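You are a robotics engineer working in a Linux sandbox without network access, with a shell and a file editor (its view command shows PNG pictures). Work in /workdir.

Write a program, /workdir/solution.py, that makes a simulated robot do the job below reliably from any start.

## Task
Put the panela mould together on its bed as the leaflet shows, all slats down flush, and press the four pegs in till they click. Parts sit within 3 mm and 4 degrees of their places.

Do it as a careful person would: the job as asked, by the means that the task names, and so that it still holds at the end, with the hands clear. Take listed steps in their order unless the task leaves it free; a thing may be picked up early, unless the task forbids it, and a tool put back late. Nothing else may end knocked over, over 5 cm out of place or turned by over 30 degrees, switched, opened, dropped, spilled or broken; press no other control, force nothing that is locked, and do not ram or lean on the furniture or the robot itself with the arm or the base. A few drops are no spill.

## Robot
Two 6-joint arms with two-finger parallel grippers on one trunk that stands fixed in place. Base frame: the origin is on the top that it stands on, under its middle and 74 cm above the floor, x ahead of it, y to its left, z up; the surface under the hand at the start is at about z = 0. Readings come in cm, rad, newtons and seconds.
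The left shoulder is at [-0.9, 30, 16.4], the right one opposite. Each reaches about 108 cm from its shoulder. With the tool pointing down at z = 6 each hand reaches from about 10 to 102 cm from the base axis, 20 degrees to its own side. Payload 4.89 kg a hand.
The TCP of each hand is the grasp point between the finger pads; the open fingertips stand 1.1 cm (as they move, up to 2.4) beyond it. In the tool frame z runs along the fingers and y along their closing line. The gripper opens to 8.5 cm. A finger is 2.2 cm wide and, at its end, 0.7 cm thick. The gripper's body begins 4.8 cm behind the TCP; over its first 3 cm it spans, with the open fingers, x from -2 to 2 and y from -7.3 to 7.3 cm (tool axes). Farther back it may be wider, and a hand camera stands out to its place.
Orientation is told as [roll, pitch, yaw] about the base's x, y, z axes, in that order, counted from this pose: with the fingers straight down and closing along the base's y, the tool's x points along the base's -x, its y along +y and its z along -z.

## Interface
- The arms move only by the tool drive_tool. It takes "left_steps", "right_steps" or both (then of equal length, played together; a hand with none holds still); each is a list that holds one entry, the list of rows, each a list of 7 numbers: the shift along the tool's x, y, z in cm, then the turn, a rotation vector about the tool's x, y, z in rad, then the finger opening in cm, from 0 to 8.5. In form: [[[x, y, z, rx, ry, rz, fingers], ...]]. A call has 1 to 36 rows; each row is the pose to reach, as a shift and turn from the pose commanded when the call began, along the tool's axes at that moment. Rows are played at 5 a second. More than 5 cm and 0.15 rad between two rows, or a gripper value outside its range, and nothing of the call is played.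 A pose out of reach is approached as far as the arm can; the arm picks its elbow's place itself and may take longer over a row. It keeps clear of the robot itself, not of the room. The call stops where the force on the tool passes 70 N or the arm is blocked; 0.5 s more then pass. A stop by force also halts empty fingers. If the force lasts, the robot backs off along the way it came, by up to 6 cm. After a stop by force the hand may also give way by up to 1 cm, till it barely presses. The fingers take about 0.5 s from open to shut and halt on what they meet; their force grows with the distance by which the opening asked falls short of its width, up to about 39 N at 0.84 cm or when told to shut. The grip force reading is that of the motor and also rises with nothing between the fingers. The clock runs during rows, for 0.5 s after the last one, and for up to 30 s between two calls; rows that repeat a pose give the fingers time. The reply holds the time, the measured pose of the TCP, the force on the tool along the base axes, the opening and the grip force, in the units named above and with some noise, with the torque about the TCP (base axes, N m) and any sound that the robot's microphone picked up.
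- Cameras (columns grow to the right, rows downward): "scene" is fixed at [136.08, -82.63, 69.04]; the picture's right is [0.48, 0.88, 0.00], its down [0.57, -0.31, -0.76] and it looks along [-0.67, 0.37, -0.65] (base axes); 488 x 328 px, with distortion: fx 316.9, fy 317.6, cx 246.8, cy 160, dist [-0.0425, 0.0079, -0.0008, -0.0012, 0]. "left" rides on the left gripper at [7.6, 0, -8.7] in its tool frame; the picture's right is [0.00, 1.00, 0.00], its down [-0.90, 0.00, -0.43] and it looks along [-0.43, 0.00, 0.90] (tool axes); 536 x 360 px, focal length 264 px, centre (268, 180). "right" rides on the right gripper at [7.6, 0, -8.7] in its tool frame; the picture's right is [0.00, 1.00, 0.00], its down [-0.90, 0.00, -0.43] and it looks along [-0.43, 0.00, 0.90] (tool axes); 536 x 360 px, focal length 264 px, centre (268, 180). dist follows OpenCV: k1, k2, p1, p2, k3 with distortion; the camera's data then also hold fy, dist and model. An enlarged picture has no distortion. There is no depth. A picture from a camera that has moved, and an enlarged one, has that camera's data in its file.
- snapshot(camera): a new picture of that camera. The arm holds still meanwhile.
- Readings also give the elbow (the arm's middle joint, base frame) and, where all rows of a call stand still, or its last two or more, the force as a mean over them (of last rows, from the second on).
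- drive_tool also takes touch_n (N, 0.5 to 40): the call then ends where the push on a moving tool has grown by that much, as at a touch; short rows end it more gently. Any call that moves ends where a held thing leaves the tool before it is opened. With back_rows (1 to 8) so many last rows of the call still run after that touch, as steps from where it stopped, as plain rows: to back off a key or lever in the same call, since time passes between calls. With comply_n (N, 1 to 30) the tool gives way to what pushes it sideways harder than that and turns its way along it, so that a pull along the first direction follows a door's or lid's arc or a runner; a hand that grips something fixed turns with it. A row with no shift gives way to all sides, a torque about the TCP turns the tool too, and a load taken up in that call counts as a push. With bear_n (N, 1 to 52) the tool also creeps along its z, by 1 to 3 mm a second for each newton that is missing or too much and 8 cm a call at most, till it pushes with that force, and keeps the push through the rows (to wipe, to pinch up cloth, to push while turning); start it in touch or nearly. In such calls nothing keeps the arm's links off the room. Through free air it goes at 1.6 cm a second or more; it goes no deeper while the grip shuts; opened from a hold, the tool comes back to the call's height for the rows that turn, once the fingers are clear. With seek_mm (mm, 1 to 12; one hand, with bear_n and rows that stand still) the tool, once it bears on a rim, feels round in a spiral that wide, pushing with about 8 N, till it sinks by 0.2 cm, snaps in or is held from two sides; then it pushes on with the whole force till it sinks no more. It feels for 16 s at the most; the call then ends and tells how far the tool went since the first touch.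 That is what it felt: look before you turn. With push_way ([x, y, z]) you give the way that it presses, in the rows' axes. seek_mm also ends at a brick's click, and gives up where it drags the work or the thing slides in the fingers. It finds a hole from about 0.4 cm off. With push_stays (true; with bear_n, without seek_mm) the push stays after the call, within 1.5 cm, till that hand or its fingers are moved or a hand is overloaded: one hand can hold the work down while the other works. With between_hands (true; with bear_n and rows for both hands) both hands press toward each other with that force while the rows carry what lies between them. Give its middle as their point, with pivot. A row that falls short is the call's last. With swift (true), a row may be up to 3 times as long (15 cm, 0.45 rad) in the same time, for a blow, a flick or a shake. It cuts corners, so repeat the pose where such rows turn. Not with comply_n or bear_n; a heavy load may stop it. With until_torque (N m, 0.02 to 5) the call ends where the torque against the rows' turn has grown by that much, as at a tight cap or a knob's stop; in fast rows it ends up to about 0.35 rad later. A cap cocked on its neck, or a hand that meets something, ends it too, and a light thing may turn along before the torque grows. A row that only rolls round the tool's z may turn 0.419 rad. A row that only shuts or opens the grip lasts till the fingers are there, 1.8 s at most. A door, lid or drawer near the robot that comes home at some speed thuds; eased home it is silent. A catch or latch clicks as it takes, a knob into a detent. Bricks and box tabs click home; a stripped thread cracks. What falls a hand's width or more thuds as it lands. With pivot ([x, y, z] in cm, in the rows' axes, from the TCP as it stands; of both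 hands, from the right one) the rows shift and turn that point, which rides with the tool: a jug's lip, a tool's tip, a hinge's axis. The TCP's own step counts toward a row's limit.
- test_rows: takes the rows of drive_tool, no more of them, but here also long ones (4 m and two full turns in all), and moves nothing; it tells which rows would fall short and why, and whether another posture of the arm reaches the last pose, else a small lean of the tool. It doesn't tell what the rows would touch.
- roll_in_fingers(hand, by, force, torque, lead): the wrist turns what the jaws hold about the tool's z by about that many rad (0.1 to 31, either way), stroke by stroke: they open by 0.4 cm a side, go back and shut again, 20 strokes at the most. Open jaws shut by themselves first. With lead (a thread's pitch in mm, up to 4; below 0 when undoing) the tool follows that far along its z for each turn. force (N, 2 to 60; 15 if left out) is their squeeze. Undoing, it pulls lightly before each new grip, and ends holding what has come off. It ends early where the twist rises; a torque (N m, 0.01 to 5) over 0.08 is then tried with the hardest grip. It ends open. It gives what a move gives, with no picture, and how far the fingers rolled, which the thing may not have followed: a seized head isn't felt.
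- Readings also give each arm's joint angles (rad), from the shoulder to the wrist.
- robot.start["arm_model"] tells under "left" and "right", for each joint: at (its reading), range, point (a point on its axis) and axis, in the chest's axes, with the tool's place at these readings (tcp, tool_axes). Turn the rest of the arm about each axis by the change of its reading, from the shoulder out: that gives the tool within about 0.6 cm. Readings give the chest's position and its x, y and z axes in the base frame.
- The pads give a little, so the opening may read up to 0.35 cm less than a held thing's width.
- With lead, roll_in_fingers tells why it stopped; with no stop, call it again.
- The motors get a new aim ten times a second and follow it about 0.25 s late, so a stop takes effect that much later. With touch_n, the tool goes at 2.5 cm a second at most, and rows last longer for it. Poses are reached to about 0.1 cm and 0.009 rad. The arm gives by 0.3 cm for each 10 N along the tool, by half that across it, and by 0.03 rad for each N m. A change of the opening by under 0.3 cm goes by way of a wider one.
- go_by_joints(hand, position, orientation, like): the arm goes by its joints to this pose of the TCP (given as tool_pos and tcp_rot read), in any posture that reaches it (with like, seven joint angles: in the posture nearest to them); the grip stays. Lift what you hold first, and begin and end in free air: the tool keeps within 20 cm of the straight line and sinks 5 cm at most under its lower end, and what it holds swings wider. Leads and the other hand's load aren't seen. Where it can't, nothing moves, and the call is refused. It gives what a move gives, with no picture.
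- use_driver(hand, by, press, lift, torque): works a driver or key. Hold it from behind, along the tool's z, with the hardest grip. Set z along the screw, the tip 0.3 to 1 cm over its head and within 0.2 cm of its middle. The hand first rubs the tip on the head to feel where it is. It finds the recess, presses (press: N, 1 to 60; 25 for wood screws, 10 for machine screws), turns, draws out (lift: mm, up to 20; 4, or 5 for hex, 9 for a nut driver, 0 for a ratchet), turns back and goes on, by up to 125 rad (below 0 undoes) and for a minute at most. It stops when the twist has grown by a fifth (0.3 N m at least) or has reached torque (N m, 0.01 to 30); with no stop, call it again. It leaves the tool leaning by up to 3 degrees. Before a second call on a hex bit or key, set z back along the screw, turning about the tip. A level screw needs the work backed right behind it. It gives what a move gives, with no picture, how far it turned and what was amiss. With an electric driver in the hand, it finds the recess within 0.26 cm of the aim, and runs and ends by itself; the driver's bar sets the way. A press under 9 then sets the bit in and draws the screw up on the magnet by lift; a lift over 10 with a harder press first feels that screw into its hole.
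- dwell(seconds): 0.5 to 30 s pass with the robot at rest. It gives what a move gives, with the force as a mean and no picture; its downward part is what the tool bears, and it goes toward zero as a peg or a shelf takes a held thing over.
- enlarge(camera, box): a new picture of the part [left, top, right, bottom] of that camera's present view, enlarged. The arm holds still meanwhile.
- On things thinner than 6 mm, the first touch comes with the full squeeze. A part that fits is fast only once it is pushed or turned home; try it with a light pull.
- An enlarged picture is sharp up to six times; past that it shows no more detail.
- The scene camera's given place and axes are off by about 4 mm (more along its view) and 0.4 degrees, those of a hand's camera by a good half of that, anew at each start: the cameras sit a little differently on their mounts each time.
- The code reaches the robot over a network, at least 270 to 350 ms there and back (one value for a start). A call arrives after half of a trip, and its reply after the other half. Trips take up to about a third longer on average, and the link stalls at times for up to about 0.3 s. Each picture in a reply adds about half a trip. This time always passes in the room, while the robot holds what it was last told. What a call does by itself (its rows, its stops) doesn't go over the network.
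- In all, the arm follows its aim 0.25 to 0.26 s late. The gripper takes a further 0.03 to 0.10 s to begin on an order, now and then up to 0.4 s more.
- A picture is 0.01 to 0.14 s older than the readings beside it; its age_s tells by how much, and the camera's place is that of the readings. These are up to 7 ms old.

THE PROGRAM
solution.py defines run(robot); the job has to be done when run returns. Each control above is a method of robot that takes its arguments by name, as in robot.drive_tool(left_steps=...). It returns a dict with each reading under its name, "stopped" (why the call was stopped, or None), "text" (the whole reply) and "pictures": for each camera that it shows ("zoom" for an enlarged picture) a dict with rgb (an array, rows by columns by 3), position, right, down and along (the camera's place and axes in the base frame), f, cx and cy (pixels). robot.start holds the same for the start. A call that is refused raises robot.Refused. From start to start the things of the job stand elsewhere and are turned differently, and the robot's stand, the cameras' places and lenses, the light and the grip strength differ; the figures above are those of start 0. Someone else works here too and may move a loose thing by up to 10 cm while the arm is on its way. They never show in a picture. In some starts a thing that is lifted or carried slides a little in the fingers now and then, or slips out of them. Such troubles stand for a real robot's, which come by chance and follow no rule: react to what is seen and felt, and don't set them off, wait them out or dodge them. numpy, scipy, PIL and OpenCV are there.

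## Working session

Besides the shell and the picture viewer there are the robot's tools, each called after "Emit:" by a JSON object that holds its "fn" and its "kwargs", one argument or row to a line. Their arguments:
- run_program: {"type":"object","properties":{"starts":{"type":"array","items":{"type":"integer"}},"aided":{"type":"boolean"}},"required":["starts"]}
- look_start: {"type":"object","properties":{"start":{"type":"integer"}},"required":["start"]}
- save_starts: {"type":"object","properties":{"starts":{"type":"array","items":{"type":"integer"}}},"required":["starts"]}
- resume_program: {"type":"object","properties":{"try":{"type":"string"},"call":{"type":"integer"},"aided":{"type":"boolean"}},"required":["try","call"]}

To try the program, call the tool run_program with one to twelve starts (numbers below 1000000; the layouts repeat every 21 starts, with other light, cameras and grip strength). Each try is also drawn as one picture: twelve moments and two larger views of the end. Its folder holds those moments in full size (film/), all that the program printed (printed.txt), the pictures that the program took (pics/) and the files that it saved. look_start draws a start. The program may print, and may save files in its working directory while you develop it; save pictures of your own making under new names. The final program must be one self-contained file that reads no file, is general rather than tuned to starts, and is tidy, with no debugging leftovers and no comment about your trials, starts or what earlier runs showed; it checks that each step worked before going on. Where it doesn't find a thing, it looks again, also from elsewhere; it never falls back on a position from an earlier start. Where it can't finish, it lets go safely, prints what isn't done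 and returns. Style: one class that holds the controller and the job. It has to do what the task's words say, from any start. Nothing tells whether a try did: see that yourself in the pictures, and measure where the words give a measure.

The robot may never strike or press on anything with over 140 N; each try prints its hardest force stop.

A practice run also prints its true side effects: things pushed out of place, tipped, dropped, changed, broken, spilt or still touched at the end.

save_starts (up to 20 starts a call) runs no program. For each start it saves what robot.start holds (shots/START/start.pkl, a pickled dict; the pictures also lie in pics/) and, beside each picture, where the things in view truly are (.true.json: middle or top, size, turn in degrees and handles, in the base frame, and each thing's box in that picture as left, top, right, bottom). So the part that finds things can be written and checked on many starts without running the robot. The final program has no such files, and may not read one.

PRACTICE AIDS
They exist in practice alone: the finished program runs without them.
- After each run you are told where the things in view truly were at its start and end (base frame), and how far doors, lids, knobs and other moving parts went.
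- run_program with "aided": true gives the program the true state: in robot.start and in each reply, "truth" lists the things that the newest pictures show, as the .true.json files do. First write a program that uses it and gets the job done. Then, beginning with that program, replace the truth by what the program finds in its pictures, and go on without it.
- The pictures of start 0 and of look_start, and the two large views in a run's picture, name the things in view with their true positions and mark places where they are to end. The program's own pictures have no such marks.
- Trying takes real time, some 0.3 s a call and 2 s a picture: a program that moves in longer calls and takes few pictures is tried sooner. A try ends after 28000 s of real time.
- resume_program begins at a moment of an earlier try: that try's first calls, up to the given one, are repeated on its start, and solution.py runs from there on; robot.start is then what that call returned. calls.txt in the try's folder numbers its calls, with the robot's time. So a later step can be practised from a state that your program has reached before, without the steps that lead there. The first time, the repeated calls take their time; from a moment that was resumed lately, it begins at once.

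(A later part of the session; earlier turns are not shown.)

```bash
cd /workdir && cat src/c_see.py
```

```text
# ---------------------------------------------------------------- pictures

GAMMA = 2.2
CHANNELS = np.array([(1 / 3, 1 / 3, 1 / 3), (0.9, -1.3, 0), (0, 1.2, -1.8)])  # edges of brightness and of hue
# Tints (brightness, red over green, green over blue, all as logarithms) counted from the bench's.
TINTS = {
    "pale": [(0.05, -0.02, -0.02), (-0.3, 0.04, 0.06), (-0.75, 0.11, 0.19)],
    "red": [(-0.24, 0.16, -0.22), (-0.48, 0.26, -0.14), (-0.9, 0.34, -0.04), (-1.45, 0.5, 0.09)],
    "grey": [(-0.12, -0.08, -0.19), (-0.4, 0.0, -0.15), (-0.7, 0.0, -0.17), (-0.95, 0.05, -0.15),
             (-0.45, -0.06, -0.26)],
    "white": [(0.16, -0.2, -0.3)],
    "black": [(-0.7, -0.16, -0.31), (-1.15, -0.07, -0.24), (-1.4, 0.03, -0.08), (-1.5, 0.09, 0.08)],
}
TINT_SPREAD = np.array([0.3, 0.05, 0.06], np.float32)
BEARINGS = 8  # directions that edges are sorted into


def new_camera():
    """mount corrects the pose that a camera gives; tints is a sample of what it has seen."""
    return Record(mount=np.eye(4), tints=np.empty((0, 3), np.float32))


def make_view(picture, camera, opening=None):
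    """Prepare a picture for measuring. With opening, the camera's own fingers are masked."""
    rgb, f = picture["rgb"], picture["f"]
    centre = np.array([picture["cx"], picture["cy"]]) - 0.5
    if np.any(picture.get("dist", 0)):
        lens = np.array([[f, 0, centre[0]], [0, picture.get("fy", f), centre[1]], [0, 0, 1]])
        plain = np.array([[f, 0, centre[0]], [0, f, centre[1]], [0, 0, 1]])
        rgb = cv2.undistort(rgb, lens, np.array(picture["dist"], float), None, plain)
    axes = Rotation.from_matrix(np.array([picture["right"], picture["down"], picture["along"]]).T).as_matrix()
    given = pose(picture["position"], axes)
    view = Record(camera=camera, given=given, pose=given @ camera.mount, f=f, centre=centre, rgb=rgb,
                  size=np.array(rgb.shape[1::-1]), clear=np.ones(rgb.shape[:2], np.uint8),
                  blocked=NOTHING, colours=None, edges=None,
                  per_cm=f * max(-axes[2, 2], 0.4) / max(given[2, 3] - 4, 8))
    light = cv2.GaussianBlur((rgb.astype(np.float32) / 128) ** GAMMA * 128, (0, 0), 0.7)
    light = cv2.transform(light, CHANNELS)
    dx, dy = (cv2.Scharr(light, cv2.CV_32F, *order) / 32 for order in ((1, 0), (0, 1)))
    view.slopes = np.dstack([dot(dx, dx), dot(dx, dy), dot(dy, dy), GAMMA * (cv2.blur(light[..., 0], (7, 7)) + 3.5)])
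    if opening is not None:
        for frame, half in zip(*moved(given @ inverse(CAMERA), fingers(opening))):
            corners = project(view, carry(frame, CORNERS * (half + 0.12)))
            cv2.fillConvexPoly(view.clear, cv2.convexHull(np.clip(corners, -9e3, 9e3).astype(np.int32)), 0)
    if len(camera.tints) < 30000:
        camera.tints = np.concatenate([camera.tints, tints_of(rgb)[::8, ::8].reshape(-1, 3)])
    return view


def tints_of(rgb):
    red, green, blue = cv2.split(np.log(cv2.GaussianBlur(rgb.astype(np.float32), (0, 0), 0.8) + 4))
    return np.dstack([(red + green + blue) / 3, red - green, green - blue])


def colour_map(view, colour):
    """How likely each pixel is to be of that colour. The bench is the yellowest thing about."""
    if view.colours is None:
        yellow = view.camera.tints @ (1, 0, 3)
        bench = np.median(view.camera.tints[yellow > np.percentile(yellow, 84)], axis=0)
        tints = (tints_of(view.rgb) - bench) / TINT_SPREAD
        likeness = {name: np.exp(-np.min([cv2.transform((tints - np.float32(tint) / TINT_SPREAD) ** 2, np.ones((1, 3)))
                                          for tint in some], axis=0) / 3) for name, some in TINTS.items()}
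        total = sum(likeness.values()) + 0.01
        view.colours = {name: cv2.convertScaleAbs(like / total, alpha=255) for name, like in likeness.items()}
    return view.colours[colour] / np.float32(255)


def edge_clearness(slopes, a, b, faint):
    """From 0 to 1, how plain an edge there is across the direction (a, b); and its slope."""
    xx, xy, yy, level = np.moveaxis(slopes, -1, 0)
    energy = np.maximum(a * a * xx + 2 * a * b * xy + b * b * yy, 0)
    contrast = np.maximum(energy - 3 * (xx + yy - energy), 0) / np.maximum(level, 7) ** 2
    return contrast / (contrast + faint ** 2), np.sqrt(energy)


def edge_nearness(view, bearings, rows, columns):
    """From 0 to 1, how near each of these pixels is to an edge that runs with its bearing."""
    if view.edges is None:
        angles = np.arange(BEARINGS, dtype=np.float32) * np.float32(np.pi / BEARINGS)
        maps = [edge_clearness(view.slopes, -np.sin(angle), np.cos(angle), 0.05)[0] for angle in angles]
        reach = max(1, round(0.13 * view.per_cm))
        maps = [cv2.GaussianBlur(cv2.dilate(one, np.ones((2 * reach + 1,) * 2)), (0, 0), reach) for one in maps]
        view.edges = np.array([cv2.convertScaleAbs(one, alpha=255) for one in maps])
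    return view.edges[bearings, rows, columns] / 255


def project(view, points):
    local = (points - view.pose[:3, 3]) @ view.pose[:3, :3]
    return view.f * local[..., :2] / np.maximum(local[..., 2:], 1e-3) + view.centre


def bearings_of(view, points, directions):
    """Which of the BEARINGS each of the edges through these points has in the picture."""
    way = project(view, points + 0.1 * directions) - project(view, points)
    return np.rint(np.arctan2(way[:, 1], way[:, 0]) * BEARINGS / np.pi).astype(int) % BEARINGS


def rays(view, pixels):
    local = np.concatenate([(pixels - view.centre) / view.f, np.ones_like(pixels[..., :1])], axis=-1)
    return local @ view.pose[:3, :3].T


def at_height(view, pixels, heights):
    """Where the pixels' rays are at these heights."""
    ways, eye = rays(view, pixels), view.pose[:3, 3]
    return eye + ways * ((heights - eye[2]) / np.minimum(ways[..., 2], -1e-3))[..., None]


def in_sight(view, pixels):
    """Which pixels the view shows, and their rows and columns."""
    inside = ((pixels > 3) & (pixels < view.size - 4)).all(axis=-1)
    columns, rows = np.moveaxis(np.rint(pixels * inside[..., None]).astype(int), -1, 0)
    return inside & (view.clear[rows, columns] > 0), rows, columns


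def facing(kind, outline, eyes):
    """Which samples of an outline are turned toward each of the eyes (in the thing's frame)."""
    first, second = (eyes @ outline[:, i].T - dot(outline[:, 0], outline[:, i]) for i in (2, 3))
    if kind == "peg":
        return (first > 0) != (second > 0)
    return np.maximum(first, second) > 0.05 * norm(eyes)[:, None]


def turned_to(patches, eyes):
    """Which patches are turned toward each of the eyes; one with no normal always is."""
    return unit(eyes) @ patches[:, 1].T >= 0.25 * norm(patches[:, 1])


def in_view(view, points, others):
    """Which points the view shows, past the robot's hands and the other things."""
    seen = in_sight(view, project(view, points))[0]
    seen[seen] = ~hidden(joined([others, view.blocked]), points[seen], view.pose[:3, 3], 0.02)
    return seen


def seen_edges(view, kind, place, others):
    """The samples of a thing's outline that the view should show: places and directions."""
    eye, outline = carry(inverse(place), view.pose[:3, 3]), SHAPES[kind].outline
    outline = outline[facing(kind, outline, eye[None])[0]]
    outline = outline[norm(np.cross(outline[:, 1], unit(eye - outline[:, 0]))) > 0.3]
    outline = outline[in_view(view, carry(place, outline[:, 0]), others)]
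    return outline[~hidden(SHAPES[kind].solid, outline[:, 0], eye, 0.11 if kind == "peg" else 0.16), :2]


def match_edges(view, place, samples, reach):
    """Search up to reach across each sample for the picture's edge. Returns the samples' places,
    the pixels they move per cm, the offsets found in pixels, a weight for each and the reach in pixels."""
    points = carry(place, samples[:, 0])
    reach = float(np.clip(round(reach * view.f / norm(points - view.pose[:3, 3]).mean()), 1.5, 20))
    pixels = project(view, points)
    along = unit(project(view, points + 0.02 * samples[:, 1] @ place[:3, :3].T) - pixels)
    across = along[:, ::-1] * (1, -1)
    steps = np.arange(-reach - 1, reach + 1.1, 0.5)
    grid = (pixels[:, None] + steps[:, None] * across[:, None]).astype(np.float32)
    slopes = cv2.remap(view.slopes, grid, None, cv2.INTER_CUBIC)
    clearness, slope = edge_clearness(slopes, across[:, :1], across[:, 1:], 0.025)
    clearness = clearness[:, 1:-1] * (slope[:, 1:-1] >= slope[:, :-2]) * (slope[:, 1:-1] > slope[:, 2:])
    best = (clearness * np.exp(-0.7 * (steps[1:-1] / reach) ** 2)).argmax(axis=1)
    row = np.arange(len(best))
    before, top, after = (slope[row, best + k] for k in range(3))
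    offset = steps[best + 1] + np.clip(0.25 * (after - before) / np.maximum(2 * top - before - after, 1e-6), -0.3, 0.3)
    local = (points - view.pose[:3, 3]) @ view.pose[:3, :3]
    inward = -dot(across, local[:, :2])[:, None] / local[:, 2:]
    gain = view.f / local[:, 2:] * np.hstack([across, inward]) @ view.pose[:3, :3].T
    return points, gain, offset, clearness[row, best] / (1 + (offset / (0.45 * reach)) ** 2) ** 2, reach


# ---------------------------------------------------------------- fitting shapes to pictures

FLAT = np.array([3, 3, 1e-3, 1e-4, 1e-4, 0.3])  # how far a fit may move what stands on the bench
FIXED = FLAT * 1e-4
LOOSE = np.array([1.5, 1.5, 1.5, 0.25, 0.25, 0.25])


def nudged(place, change):
    return pose(place[:3, 3] + change[:3], turn(change[3:]) @ place[:3, :3])


def change_between(first, second):
    return np.concatenate([second[:3, 3] - first[:3, 3], turn_of(second @ inverse(first))])


def floor_under(points, solid):
    """The height of the bench, or of a board of the solid, under each point."""
    boards = is_flat(solid)
    return BOARD_TOP * (distance((solid[0][boards], solid[1][boards]), points * (1, 1, 0) + Z * BOARD_TOP / 2) < -0.2)


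def fit(kind, place, views, others, reaches=(0.8, 0.5, 0.25, 0.1), spread=None):
    """Move a thing's pose till its outline lies on the edges in the views.

    spread (6 numbers, or their covariance) tells how far it is likely to be from where it starts."""
    spread = (FLAT if kind in FIXTURES else LOOSE) if spread is None else spread
    prior = np.diag(spread ** -2.0) if spread.ndim == 1 else np.linalg.inv(spread)
    first = place
    for reach in reaches:
        samples = [(view, seen_edges(view, kind, place, others)) for view in views]
        for _ in range(2):
            normal, pull = prior.copy(), -prior @ change_between(first, place)
            for view, seen in samples:
                if len(seen) > 3:
                    points, gain, offset, weight, span = match_edges(view, place, seen, reach)
                    rows = np.hstack([gain, np.cross(points - place[:3, 3], gain)])
                    normal += rows.T @ (rows * weight[:, None]) / span ** 2
                    pull += rows.T @ (offset * weight) / span ** 2
            points = carry(place, SHAPES[kind].outline[:, 0])
            sunk = floor_under(points, others) - points[:, 2] - 0.05
            if kind in PARTS and sunk.max() > 0:
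                row, weight = np.concatenate([Z, np.cross(points[sunk.argmax()] - place[:3, 3], Z)]), 100 / reach ** 2
                normal, pull = normal + np.outer(row, row) * weight, pull + row * sunk.max() * weight
            place = nudged(place, np.linalg.solve(normal, pull))
    return place


def lengthwise(kind, samples):
    return np.abs(samples[:, 1, 2 if kind == "peg" else 0]) > 0.9


def agreement(kind, place, views, others):
    """How well the views bear out a thing at this pose, from 0 to 1.
    Its long edges, its other edges and its colour all have to be there."""
    patches = SHAPES[kind].patches
    sums, counts = np.zeros((2, 2 + len(patches)))
    for view in views:
        seen = seen_edges(view, kind, place, others)
        if len(seen) > 3:
            weights, along = match_edges(view, place, seen, 0.35 if kind in PARTS else 0.6)[3], lengthwise(kind, seen)
            values = [weights[along], weights[~along]]
            for colour, some in patches.items():
                points = carry(place, some[turned_to(some, carry(inverse(place), view.pose[:3, 3])[None])[0], 0])
                _, rows, columns = in_sight(view, project(view, points[in_view(view, points, others)]))
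                values.append(colour_map(view, colour)[rows, columns])
            sums, counts = sums + [some.sum() for some in values], counts + [len(some) for some in values]
    return np.sqrt(((sums + 0.5) / (counts + 1)).prod())


def remount(camera, views, change):
    camera.mount = nudged(camera.mount, change)
    for view in views:
        view.pose = view.given @ view.camera.mount


def aim_roughly(camera, things, views):
    """Turn a camera on its mount to where the outlines of the things meet the most edges."""
    turns = combinations(*[spaced(-0.026, 0.026, 0.001)] * 2)
    scores = np.zeros(len(turns))
    for thing, view in product(things, views):
        seen = seen_edges(view, thing.kind, thing.pose, solid_of(t for t in things if t is not thing))[:150]
        points = carry(thing.pose, seen[:, 0])
        bearings = bearings_of(view, points, seen[:, 1] @ thing.pose[:3, :3].T)
        inside, rows, columns = in_sight(view, project(view, points) + view.f * turns[:, None, ::-1] * (-1, 1))
        scores += (edge_nearness(view, bearings, rows, columns) * inside).sum(axis=1)
    remount(camera, views, np.array([0, 0, 0, *turns[scores.argmax()], 0]))


def calibrate(camera, things, views, spread, reaches):
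    """Fit how a camera sits on its mount, along with the poses of things that several views show."""
    count = 6 * len(things)
    prior = np.concatenate([spread] * len(things) + [[0.3, 0.3, 0.6], [0.007] * 3]) ** -2.0
    for reach in np.repeat(reaches, 2):
        normal, pull = np.diag(prior), np.zeros(count + 6)
        pull[count:] = -prior[count:] * change_between(np.eye(4), camera.mount)
        for (i, thing), view in product(enumerate(things), views):
            seen = seen_edges(view, thing.kind, thing.pose, solid_of(t for t in things if t is not thing))
            if len(seen) > 3:
                points, gain, offset, weight, span = match_edges(view, thing.pose, seen, reach)
                rows = np.zeros((len(seen), count + 6))
                rows[:, 6 * i:6 * i + 6] = np.hstack([gain, np.cross(points - thing.pose[:3, 3], gain)])
                rows[:, count:count + 3] = -gain @ view.given[:3, :3]
                rows[:, count + 3:] = -np.cross(points - view.pose[:3, 3], gain) @ view.given[:3, :3]
                normal += rows.T @ (rows * weight[:, None]) / span ** 2
                pull += rows.T @ (offset * weight) / span ** 2
        change = np.linalg.solve(normal, pull)
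        for i, thing in enumerate(things):
            thing.pose = nudged(thing.pose, change[6 * i:6 * i + 6])
        remount(camera, views, change[count:])


def shown(kind, place, view, others):
    """The share of a thing that is in a view."""
    return in_view(view, carry(place, SHAPES[kind].outline[:150, 0]), others).mean()


def shown_twice(kind, place, views, others, share):
    """Whether two views show that share of a thing, so that its distance is known."""
    return sum(shown(kind, place, view, others) > share for view in views) > 1


def best_fit(kind, starts, views, others, spread=None):
    """The best of the fits from several poses; the first is slightly preferred."""
    places = [fit(kind, start, views, others, spread=spread) for start in starts]
    scores = np.array([agreement(kind, place, views, others) for place in places])
    best = np.argmax(scores + 0.02 * (np.arange(len(scores)) == 0))
    return places[best], scores[best]


def fit_in_fingers(kind, tool, grip, views, others):
    """The pose of a held part, which may have slid and turned between the pads, and its agreement."""
    pads = tool @ pose((0, 0, 1.2))
    expected, far = tool @ inverse(grip), 1.5 if kind == "peg" else 6
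    slides = combinations(spaced(-far, far, 0.3), spaced(-1.5, 1.5, 0.3), spaced(-0.5, 0.5, 0.035))
    poses = pads @ stacked(slides[:, :1] * X + slides[:, 1:2] * Z, turns_about(Y, slides[:, 2]))
    poses = poses @ inverse(pads) @ expected
    scores = rough_agreement(kind, poses, views, NOTHING, 12, 30) / (1 + norm(slides / (4, 2, 0.6)) ** 2)
    starts = [expected]
    for _ in range(4):
        starts.append(poses[scores.argmax()])
        scores[norm((slides - slides[scores.argmax()]) / (0.7, 0.7, 0.08)) < 1] = 0
    axes, lever = pads[:3, :3], expected[:3, 3] - pads[:3, 3]
    effect = np.block([[axes, np.cross(axes.T, lever).T], [np.zeros((3, 3)), axes]])
    across = 0.03 if kind == "peg" else 0.008
    spread = np.array([0.6, 0.06, 0.5, across, 0.1, across])
    return best_fit(kind, starts, views, others, effect * spread ** 2 @ effect.T)


# ---------------------------------------------------------------- finding things

FAINT, PLAIN, SURE = 0.28, 0.4, 0.5  # the agreement with which a thing counts as likely, seen and beyond doubt


def on_bench(points):
    return (np.abs(norm(points[:, :2] - SHOULDER[:2]) - 68) < 47) & (points[:, 0] > 12)


def straight_edges(view, colour):
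    """The ends of the straight edges that have this colour on one side, each once from either end."""
    grey = np.sqrt(view.rgb.mean(axis=2) * 255).astype(np.uint8)
    found = cv2.createLineSegmentDetector().detect(grey)[0]
    ends = np.zeros((0, 2, 2)) if found is None else found.reshape(-1, 2, 2).astype(float)
    seen, rows, columns = in_sight(view, ends.mean(axis=1))
    beside = cv2.dilate(colour_map(view, colour), np.ones((7, 7)))[rows, columns] > 0.5
    ends = ends[seen & beside & (norm(ends[:, 0] - ends[:, 1]) > 15)]
    return np.concatenate([ends, ends[:, ::-1]])


def guess_by_edges(kind, view, anyhow):
    """Poses that put a corner of the thing at the end of a straight edge. With anyhow, a slat
    may also lean or lie on top of others."""
    form = SHAPES[kind]
    ends = straight_edges(view, next(iter(form.patches)))
    if kind in FIXTURES:
        rests = [(np.eye(3), 0.0)]
    else:
        supports = (0, 1, 2.2, 3.2, 4.4, 5.5, 6.7) if anyhow else (0, BOARD_TOP)
        rolls = [turn(angle * DEG * X) for angle in range(0, 181, 45 if anyhow else 90)]
        slopes = [turn(angle * DEG * Y) for angle in ((-18, -9, 0, 9, 18) if anyhow else (0,))]
        turns = [slope @ roll for slope, roll in product(slopes, rolls)]
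        rests = [(axes, support + form.half @ np.abs(axes[2])) for axes, support in product(turns, supports)]
    for (axes, height), corner, end in product(rests, form.corners, (1, -1)):
        near, far = axes @ (corner * (end, 1, 1)), axes @ (end * form.half[0], *corner[1:])
        if kind in PARTS and height + max(near[2], far[2]) > 12:
            continue
        start = at_height(view, ends[:, 0], height + near[2])
        share = norm(at_height(view, ends[:, 1], height + near[2]) - start) / norm(far - near)
        onward = at_height(view, ends[:, 1], height + near[2] + np.minimum(share, 1) * (far - near)[2]) - start
        yaws = np.arctan2(onward[:, 1], onward[:, 0]) - heading(far - near)
        yield stacked(start, turns_about(Z, yaws))[share < 1.2] @ pose(-near, axes)


def guess_by_blobs(views, others, anyhow):
    """Poses that put a peg's head where the views show a black spot. With anyhow, it may also stand on its head."""
    blacks, heads = [], []
    for view in views:
        black = cv2.GaussianBlur(colour_map(view, "black") * view.clear, (0, 0), 0.45 * view.per_cm)
        blacks.append(black - 0.7 * cv2.morphologyEx(black, cv2.MORPH_OPEN, np.ones((int(3 * view.per_cm),) * 2)))
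    for view, black in zip(views, blacks):
        pixels = np.argwhere((black >= 0.9 * cv2.dilate(black, np.ones((9, 9))))[::4, ::4] & (black[::4, ::4] > 0.4))
        spots = at_height(view, 4.0 * pixels[:, None, ::-1], spaced(1, 10, 0.5)).reshape(-1, 3)
        heads.append(spots[on_bench(spots)])
    heads = np.concatenate(heads)
    heads = heads[np.unique(np.floor(heads / 0.5) @ (1, 1e3, 1e6), return_index=True)[1]]
    heads = heads[distance(others, heads) > 0.6]
    votes = np.zeros(len(heads))
    for view, black in zip(views, blacks):
        _, rows, columns = in_sight(view, project(view, heads))
        votes += in_view(view, heads, others) * (black[rows, columns] - 0.35)
    heads = heads[np.argsort(-votes)][:np.sum(votes > 0)]
    turns = np.array([turn(bearing * Z) @ turn(slant * Y) for slant in spaced(0, 180 if anyhow else 120, 10) * DEG
                      for bearing in spaced(0, 2 * np.pi, 0.16 / max(np.sin(slant), 0.01))[1:]])
    for _ in range(300):
        if len(heads):
            fitting = turns[heads[0, 2] - PEG_TIP * turns[:, 2, 2] > -0.4]
            yield stacked(np.tile(heads[0], (len(fitting), 1)), fitting)
            heads = heads[norm(heads - heads[0]) > 0.8]


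def rough_agreement(kind, poses, views, others, patches, edges):
    """Like agreement, for many poses at once, from only so many samples of colour and of each sort of edge."""
    form, along = SHAPES[kind], lengthwise(kind, SHAPES[kind].outline)
    edges *= 8 if kind == "peg" else 1  # few of a peg's samples are on its silhouette at a time
    sets = [(colour, some[:patches]) for colour, some in form.patches.items()]
    sets += [(None, form.outline[which][:edges]) for which in (along, ~along) if edges]
    sums, counts = np.zeros((2, len(sets), len(poses)))
    for view in views:
        near = np.flatnonzero((np.abs(project(view, poses[:, :3, 3]) - view.centre) < 0.75 * view.size).all(axis=1))
        near = near[~hidden(others, poses[near, :3, 3], view.pose[:3, 3], 0.3)]
        axes, places = poses[near, :3, :3], poses[near, :3, 3]
        eyes = np.einsum("ni,nij->nj", view.pose[:3, 3] - places, axes)
        for row, (colour, samples) in enumerate(sets):
            i, j = np.nonzero(turned_to(samples, eyes) if colour else facing(kind, samples, eyes))
            points = places[i] + np.einsum("nij,nj->ni", axes[i], samples[j, 0])
            seen, rows, columns = in_sight(view, project(view, points))
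            if colour:
                values = colour_map(view, colour)[rows, columns]
            else:
                bearings = bearings_of(view, points, np.einsum("nij,nj->ni", axes[i], samples[j, 1]))
                values = edge_nearness(view, bearings, rows, columns)
            sums[row] += np.bincount(near[i], values * seen, len(poses))
            counts[row] += np.bincount(near[i], seen, len(poses))
    return ((sums + 0.2) / (counts + 0.2 * patches + 1)).prod(axis=0)


def overlaps(kind, place, solid, by):
    return distance(solid, carry(place, SHAPES[kind].skin)).min() < -by


def middle_of(kind, poses):
    return poses[..., :3, 3] + poses[..., :3, :3] @ SHAPES[kind].middle


def level_axis(kind, place):
    """A part's long axis as it is seen from above."""
    return place[:3, 2 if kind == "peg" else 0] * (1, 1, 0)


def supported(kind, place, solid):
    """Whether a part has something to rest on at both sides of its middle."""
    points = carry(place, SHAPES[kind].skin)
    points = points[(distance(solid, points) < 0.45) | (points[:, 2] < BOARD_TOP + 0.45)]
    along = (points - middle_of(kind, place)) @ level_axis(kind, place)
    return along.min(initial=9) < 0.8 and along.max(initial=-9) > -0.8


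def best_of(kind, poses, views, others, patches, edges, keep):
    """The poses that agree best, the best first, with no more than some dozens in one spot."""
    scores = [rough_agreement(kind, batch, views, others, patches, edges) for batch in batches(poses, 3000)]
    poses = poses[np.argsort(-np.concatenate(scores))]
    spots = np.floor(middle_of(kind, poses)[:, :2] / 2) @ (1, 1000)
    order = np.argsort(spots, kind="stable")
    rank = np.empty(len(poses), int)
    rank[order] = np.arange(len(poses)) - np.searchsorted(spots[order], spots[order])
    return poses[rank < max(keep // 40, 25)][:keep]


def likely_poses(kind, views, others, anyhow):
    """Guesses at a thing's pose where nothing else is known to be, the best first."""
    guesses = [np.empty((0, 4, 4))]
    if kind == "peg":
        poses = np.concatenate(guesses + list(guess_by_blobs(views, others, anyhow)))
        guesses.append(best_of(kind, poses, views, NOTHING, 10, 0, 12000))
    else:
        for view in views:
            poses = np.concatenate(list(guess_by_edges(kind, view, anyhow)))
            poses = best_of(kind, poses[on_bench(poses[:, :3, 3])], [view], NOTHING, 14, 0, len(poses) // 3)
            guesses.append(best_of(kind, poses, [view], NOTHING, 14, 16, len(poses) // 3))
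    poses = best_of(kind, np.concatenate(guesses), views, NOTHING, 20, 20, 3000)
    return best_of(kind, poses[distance(others, middle_of(kind, poses)) > -0.2], views, others, 40, 80, 1000)


def find(kind, count, views, known, anyhow=False):
    """Up to count things of a kind that the views show, besides the known ones."""
    poses, found = likely_poses(kind, views, solid_of(known), anyhow), []
    for _ in range(count + 4):
        if not len(poses) or sum(thing.score > SURE for thing in found) >= count:
            break
        others, middles = solid_of(known + found), middle_of(kind, poses)
        near = norm(middles - middles[0]) < (2.5 if kind == "peg" else 5)
        rivals, fits = poses[near], []
        while len(rivals) and len(fits) < 6:
            place = fit(kind, rivals[0], views, others)
            free = distance(others, middle_of(kind, place)[None])[0] > -0.2 and not overlaps(kind, place, others, 0.35)
            score = free * agreement(kind, place, views, others)
            if kind in PARTS and not (supported(kind, place, others) and shown_twice(kind, place, views, others, 0.3)):
                score *= 0.65
            fits.append(Record(kind=kind, pose=place, score=score))
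            rivals = rivals[~alike(kind, rivals, rivals[0]) & ~alike(kind, rivals, place)]
        best = max(fits, key=lambda thing: thing.score)
        if best.score > (PLAIN if kind in PARTS else 0.3):
            found.append(best)
            poses = poses[distance(solid_of([best]), middles) > 1]
        else:
            poses = poses[~near]
    return sorted(found, key=lambda thing: -thing.score)[:count]


def alike(kind, poses, place):
    return (poses[:, :3, 2] @ place[:3, 2] > 0.96) & (norm(middle_of(kind, poses) - middle_of(kind, place)) < 0.8)
```

```bash
cd /workdir && cat dbg.py tmpdbg.py sm.sh lg.sh; ls runs | tail -30
```

```text
# ================================================================ development only
import time as _time, pickle as _pickle, traceback as _tb
np.set_printoptions(precision=2, suppress=True, linewidth=200)
_S = Record(job=None, n=0, t0=_time.process_time(), pics=0, dumps=0, log=open('log.txt', 'w'))
def _say(*a):
    j = _S.job
    print('[%d|%.0f|%.0f]' % (_S.n, j.readings['time_s'], _time.process_time() - _S.t0), *a, file=_S.log, flush=True)
def _p(T): return '(%.2f %.2f %.2f|h%.1f t%.1f)' % (*T[:3, 3], heading(T[:3, 0]) / DEG, np.arccos(np.clip(T[2, 2], -1, 1)) / DEG)
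def _things(ts): return ' '.join('%s%s%.2f' % (t.kind[:4], _p(t.pose), t.score) for t in ts)
def _dump(tag, views, **k):
    _S.dumps += 1
    d = dict(k, tag=tag, views=[dict(n=getattr(v, 'n', 0), name=v.name, pose=v.pose, given=v.given, blocked=v.blocked, opening=v.opening) for v in views],
             things=[dict(vars(t)) for t in _S.job.things], tints={n: c.tints[::7] for n, c in _S.job.cameras.items()} if tag == 'take_in' and _S.dumps < 12 else None)
    with open('dump.pkl', 'ab') as f: _pickle.dump(d, f)
    return '#%d' % _S.dumps
def _wrapm(name, after=None, before=None):
    f = getattr(MouldJob, name)
    def g(self, *a, **k):
        _S.job = self
        b = before(self, *a, **k) if before else None
        try: r = f(self, *a, **k)
        except Trouble as e:
            if not getattr(e, 'told', 0) and not (name == 'go' and _S.sweep): _say('  !!', name, e, getattr(_S, 'shut', '') if name == 'grasp' else '')
            e.told = 1
            raise
        if after: after(self, r, b, *a, **k)
        return r
    setattr(MouldJob, name, g)
def _wrapf(name, after):
    f = globals()[name]
    def g(*a, **k):
        r = f(*a, **k); after(r, *a, **k); return r
    globals()[name] = g
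def _call(self, r, b, control, **k):
    _S.n += 1
    if self.readings['time_s'] > 4500: raise KeyError('too long')
    heard = [l for l in r['text'].split('\n') if 'heard' in l]
    if r['stopped'] or heard:
        h = 'left' if 'left_steps' in k else 'right'
        _say('   stop' if r['stopped'] else '   ', (r['stopped'] or '')[:70], heard, _p(self.tool(h)), r[h + '_ft_force'], r[h + '_gripper_width'])
_wrapm('call', _call)
def _view(self, r, b, name, picture): r.n, r.name, r.opening = _S.n, name, self.width(name) if name in HANDS else None
_wrapm('view', _view)
_wrapm('take_in', lambda s, r, b, views, kinds=PARTS, anyhow=False: _say(' take_in', _dump('take_in', views, before=b), len(views), 'anyhow' * anyhow, _things(r), [len(s.loose(k)) for k in PARTS]),
       lambda s, *a, **k: [dict(vars(t)) for t in s.things])
_wrapm('survey', lambda s, r, b: _say('survey', _things(t for t in s.things if t.kind in FIXTURES), *[(n, change_between(np.eye(4), c.mount) / (1, 1, 1, DEG, DEG, DEG)) for n, c in s.cameras.items()]))
_wrapm('fill', None, lambda s, slot: _say('FILL', slot.kind, _p(slot.pose)))
_wrapm('grasp', lambda s, r, b, hand, part, way: _say(' grasped', hand, 'w', s.width(hand), 'err', (s.tool(hand) - way.tool)[:3, 3], s.readings[hand + '_ft_force']),
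       lambda s, hand, part, way: _say(' grasp', hand, _p(way.tool), 'w%.1f o%.1f' % (way.width, way.opening), 'cost%.1f' % way.cost, 'grip', _p(way.grip)))
_wrapm('let_go', None, lambda s, hand, by=0: _say(' let_go', hand, _p(s.held[hand].part.pose)))
_wrapm('press_home', None, lambda s, slot: _say(' PRESS', _p(slot.part.pose)))
_wrapm('follow', lambda s, r, b, t, views: t.pose is not b and _say('  !! MOVED', _dump('follow', views), t.kind, _p(b), _p(t.pose)), lambda s, t, views: t.pose)
_wrapf('best_shift', lambda r, part, *a: _say('  DRAG', _p(part.pose), r and (r.cost, _p(r.tool), r.shift)))
_wrapm('set_fingers', lambda s, r, b, hand, o: o == 0 and setattr(_S, 'shut', s.width(hand)))
for _n in ('set_down', 'regrip', 'recover', 'search', 'look_for_lost', 'check_mould'): _wrapm(_n, None, lambda s, *a, _n=_n, **k: _say(_n.upper()))
for _n in ('go', 'inspect', 'pick', 'insert', 'take_from_left'): _wrapm(_n)
_wrapf('fit_in_fingers', lambda r, kind, tool, grip, views, others: _say('  in hand', _dump('held', views, kind=kind, place=r[0], tool=tool, grip=grip), [v.name[0] for v in views], 'score %.2f' % r[1], 'slid', tool[:3, :3].T @ (r[0] - tool @ inverse(grip))[:3, 3], turn_of(inverse(tool) @ r[0] @ grip) / DEG))
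_wrapf('best_fit', lambda r, *a, **k: setattr(_S, 'fit', r))
_wrapm('look_into', lambda s, r, b, slot, views: _say(' look_into', _dump('into', views, kind=slot.kind, place=_S.fit[0], slot=slot.pose), slot.kind[:4], r, ''.join(v.name[0] for v in views), 'score %.2f misfit %.2f' % (_S.fit[1], misfit(slot.kind, slot.pose, _S.fit[0])), slot.pose[:3, :3].T @ (_S.fit[0] - slot.pose)[:3, 3], turn_of(inverse(slot.pose) @ _S.fit[0]) / DEG))
_S.sweep = 0
_wrapm('sweep', lambda *a: setattr(_S, 'sweep', 0), lambda *a: setattr(_S, 'sweep', 1))
_run = run
def run(robot):
    try: _run(robot)
    except Exception:
        _say('EXC', _tb.format_exc()); print(_tb.format_exc()[-300:])
    _say('END')
    import resource; _say('END maxrss', resource.getrusage(0).ru_maxrss // 1024)
import os as _os
if '1037' in _os.getcwd() + _os.path.abspath(__file__ if '__file__' in globals() else ''): MouldJob.rider_on = lambda self, part: None
#!/bin/bash
# unusual events only
for r in "$@"; do echo "== $r $(tail -1 runs/$r/log.txt)"; grep -a "!!\|DRAG\|REGRIP\|SET_DOWN\|SEARCH\|LOST\|EXC" runs/$r/log.txt | awk '{k=$0; sub(/^[^ ]* */,"",k); if(k!=p) print; p=k}' | cut -c1-150 | head -${N:-14}
awk '/CHECK_MOULD/{s=""} /look_into/{s=s" "$4":"$8"/"$10} END{print "  final:",s}' runs/$r/log.txt; done
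#!/bin/bash
# lg.sh run [from-call to-call] : compact log
awk -F'[][|]' -v a=${2:-0} -v b=${3:-99999} '$2>=a && $2<=b' runs/$1/log.txt | grep -v "RECOVER\| grasped\|FILL" | sed 's/the force on the tool changed by as much as was as[ked;]*/touch/; s/ (right hand)//; s/\[\] //' | cut -c1-${4:-210}
022_start1019
022_start1020
022_start1021
022_start1022
022_start1023
022_start1030
022_start1031
023_start1024
023_start1025
023_start1026
023_start1027
023_start1028
023_start1029
023_start1032
023_start1033
023_start1034
023_start1037
023_start1038
023_start1044
024_start1037
024_start1039
024_start1040
024_start1041
024_start1045
024_start1048
024_start1049
024_start1058
024_start1079
024_start1100
024_start1121
```

```bash
cd /workdir && ls runs/024_start1041; grep -an "79.09\|left the tool\|slipped" runs/024_start1041/log.txt | cut -c1-200; cat runs/024_start1041/log.txt | cut -c1-220 | sed -n '/79.09/,$p' | head -50
```

```text
calls.txt
dump.pkl
film.png
log.txt
printed.txt
solution.py
2:[31|69|50]  take_in #2 12  long(92.69 -65.02 2.84|h-139.2 t1.0)0.59 long(88.11 -58.90 2.86|h44.2 t1.1)0.59 long(95.77 -66.76 2.81|h44.3 t0.7)0.55 peg(79.09 -47.34 1.10|h175.6 t83.7)0.71 peg(75.72 -3
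93:[411|853|176]  take_in #35 4  peg(79.09 -47.34 1.13|h150.2 t83.3)0.77 [0, 0, 0, 1]
96:[418|870|178]    stop stopped in row 3 (right hand): the held thing left the tool; the comma [] (81.51 -46.31 5.04|h-158.7 t173.4) [0.1, 0.1, 1.9] 0.0
97:[418|870|178]   !! pick the peg slipped out of the right hand 
[31|69|50]  take_in #2 12  long(92.69 -65.02 2.84|h-139.2 t1.0)0.59 long(88.11 -58.90 2.86|h44.2 t1.1)0.59 long(95.77 -66.76 2.81|h44.3 t0.7)0.55 peg(79.09 -47.34 1.10|h175.6 t83.7)0.71 peg(75.72 -31.44 5.97|h6.2 t0.2)0.
[41|105|61] survey leaf(56.77 -61.54 -0.00|h140.1 t0.0)0.52 bed(63.01 -38.95 -0.00|h135.0 t0.0)0.69 rack(89.23 -60.03 0.00|h44.2 t0.0)0.69 boar(42.10 -15.25 -0.00|h45.0 t0.0)0.63 ('left', array([-0.13,  0.08, -0.15,  0.0
[41|105|61] FILL long slat (58.62 -43.34 4.90|h135.0 t0.0)
[49|141|69]  take_in #3 4  long(92.67 -65.02 2.82|h-139.2 t0.2)0.73 long(88.10 -58.89 2.81|h44.2 t0.4)0.70 long(95.77 -66.77 2.81|h44.3 t0.1)0.67 peg(79.07 -47.31 1.13|h158.9 t83.2)0.64 peg(97.80 -54.13 2.13|h-106.2 t82.
[53|154|70]  grasp right (88.09 -58.88 4.61|h44.2 t179.6) w1.2 o3.2 cost0.1 grip (0.00 0.00 1.80|h180.0 t180.0)
[56|160|70]  grasped right w 1.18 err [-0.01  0.04  0.03] [0.1, 0.0, 0.4]
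[64|166|73]   in hand #4 ['l', 'r', 's'] score 0.76 slid [-0.08 -0.05  0.04] [0.05 0.13 0.19]
[67|178|73]  let_go right (58.66 -43.38 4.86|h-45.0 t0.1)
[72|182|75]  look_into #5 long True lrs score 0.74 misfit 0.07 [-0.01  0.01 -0.05] [-0.08  0.08 -0.05]
[72|182|75] FILL long slat (63.01 -38.95 4.90|h135.0 t0.0)
[80|201|78]  take_in #6 4  long(92.65 -64.99 2.80|h-139.2 t0.7)0.71 long(95.76 -66.76 2.78|h44.2 t0.2)0.67 peg(97.80 -54.11 2.12|h-73.3 t82.1)0.65 [2, 2, 2, 4]
[84|213|78]  grasp right (87.94 -69.09 4.60|h40.8 t179.3) w1.2 o2.4 cost1.2 grip (6.24 0.00 1.80|h180.0 t180.0)
[87|220|78]  grasped right w 1.21 err [-0.03  0.03  0.02] [0.0, 0.3, 0.2]
[95|226|82]   in hand #7 ['l', 'r', 's'] score 0.73 slid [-0.08 -0.05  0.02] [ 0.65 -0.08  0.18]
[98|238|82]  let_go right (62.98 -38.99 4.86|h-44.8 t0.2)
[103|242|84]  look_into #8 long True lrs score 0.77 misfit 0.05 [-0.   -0.   -0.02] [0.47 0.1  0.11]
[103|242|84] FILL long slat (67.39 -34.57 4.90|h135.0 t0.0)
[111|261|87]  take_in #9 4  long(95.75 -66.76 2.81|h44.2 t0.2)0.71 peg(97.79 -54.11 2.13|h-67.6 t81.3)0.66 [1, 2, 2, 4]
[115|273|88]  grasp right (94.18 -68.28 4.53|h44.2 t165.0) w1.2 o3.2 cost0.8 grip (2.18 0.00 1.72|h180.0 t165.0)
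[118|280|88]  grasped right w 1.2 err [-0.01  0.1  -0.03] [-0.3, -0.1, 1.3]
[127|290|91]   in hand #10 ['l', 'r', 's'] score 0.72 slid [-0.04 -0.07  0.03] [ 0.53 -0.23  0.48]
[130|301|91]    stop stopped in row 3 (right hand): the force on the tool changed by as muc [] (68.81 -36.06 6.58|h135.1 t164.4) [-0.1, -0.3, 1.9] 1.2
[130|301|91]  let_go right (67.33 -34.56 4.87|h-45.0 t0.1)
[135|304|93]  look_into #11 long True lrs score 0.76 misfit 0.07 [ 0.04  0.03 -0.03] [0.06 0.08 0.02]
[135|304|93] FILL cross slat (65.48 -41.43 4.90|h-135.0 t0.0)
[143|329|97]  take_in #12 4  cros(34.41 -0.48 1.78|h48.0 t0.2)0.85 end (36.12 -9.27 2.79|h-134.9 t0.2)0.83 [0, 2, 2, 4]
[146|336|98]  grasp right (36.32 1.63 3.58|h-132.0 t179.8) w1.2 o3.2 cost0.4 grip (2.84 0.00 1.80|h180.0 t180.0)
[149|342|98]  grasped right w 1.2 err [ 0.01 -0.09 -0.06] [-0.9, 0.3, 0.1]
[157|349|102]   in hand #13 ['l', 'r', 's'] score 0.76 slid [ 0.01 -0.13 -0.02] [0.02 0.06 0.13]
[162|363|102]  let_go right (65.48 -41.43 4.90|h44.9 t0.3)
[167|367|104]  look_into #14 cros True lrs score 0.81 misfit 0.06 [ 0.02  0.03 -0.01] [ 0.11  0.01 -0.18]
[167|367|104] FILL cross slat (60.53 -36.48 4.90|h-135.0 t0.0)
[176|393|109]  take_in #15 4  cros(40.36 -13.49 2.82|h45.0 t0.4)0.82 end (36.10 -9.24 2.80|h-135.0 t0.1)0.81 [0, 1, 2, 4]
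[179|401|110]  grasp right (42.73 -11.11 4.62|h-135.0 t179.6) w1.2 o3.2 cost0.4 grip (3.36 0.00 1.80|h180.0 t180.0)
[182|407|110]  grasped right w 1.2 err [-0.03  0.04  0.08] [0.5, 0.0, -0.4]
[190|412|113]   in hand #16 ['l', 'r', 's'] score 0.76 slid [-0.01 -0.02  0.04] [0.33 0.   0.03]
[195|427|113]    stop stopped in row 4 (right hand): the force on the tool changed by as muc [] (62.95 -34.02 7.29|h-134.7 t179.6) [0.5, 0.7, 0.8] 1.2
[195|427|113]  let_go right (60.63 -36.45 5.38|h45.3 t0.2)
[200|430|115]  look_into #17 cros True lrs score 0.81 misfit 0.09 [ 0.07  0.02 -0.03] [ 0.15 -0.01  0.17]
[200|430|115] FILL end beam (70.79 -46.73 4.90|h-135.0 t0.0)
[209|457|120]  take_in #18 4  end (36.10 -9.24 2.78|h-135.0 t0.2)0.84 [0, 0, 2, 4]
[212|464|121]  grasp right (38.10 -7.25 5.46|h-135.0 t179.8) w2.2 o4.2 cost1.5 grip (2.82 0.00 2.68|h180.0 t180.0)
[215|471|121]  grasped right w 2.2 err [-0.08 -0.02 -0.01] [0.5, 0.4, 0.2]
[223|478|125]   in hand #19 ['l', 'r', 's'] score 0.82 slid [-0.03  0.02 -0.03] [0.29 0.19 0.14]
[228|492|125]  let_go right (70.78 -46.69 4.90|h45.0 t0.1)
[233|495|127]  look_into #20 end  True lrs score 0.85 misfit 0.04 [-0.02  0.02 -0.01] [ 0.05  0.   -0.09]
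[233|495|127] FILL end beam (55.23 -31.18 4.90|h-135.0 t0.0)
[242|523|131]  take_in #21 4  end (38.50 -24.09 2.78|h63.3 t0.1)0.84 [0, 0, 1, 4]
[245|528|132]  grasp right (39.78 -21.56 5.45|h63.3 t179.9) w2.2 o4.2 cost1.5 grip (-2.82 0.00 2.68|h180.0 t180.0)
[248|535|132]  grasped right w 2.22 err [ 0.06  0.02 -0.04] [0.4, 0.3, 0.9]
```

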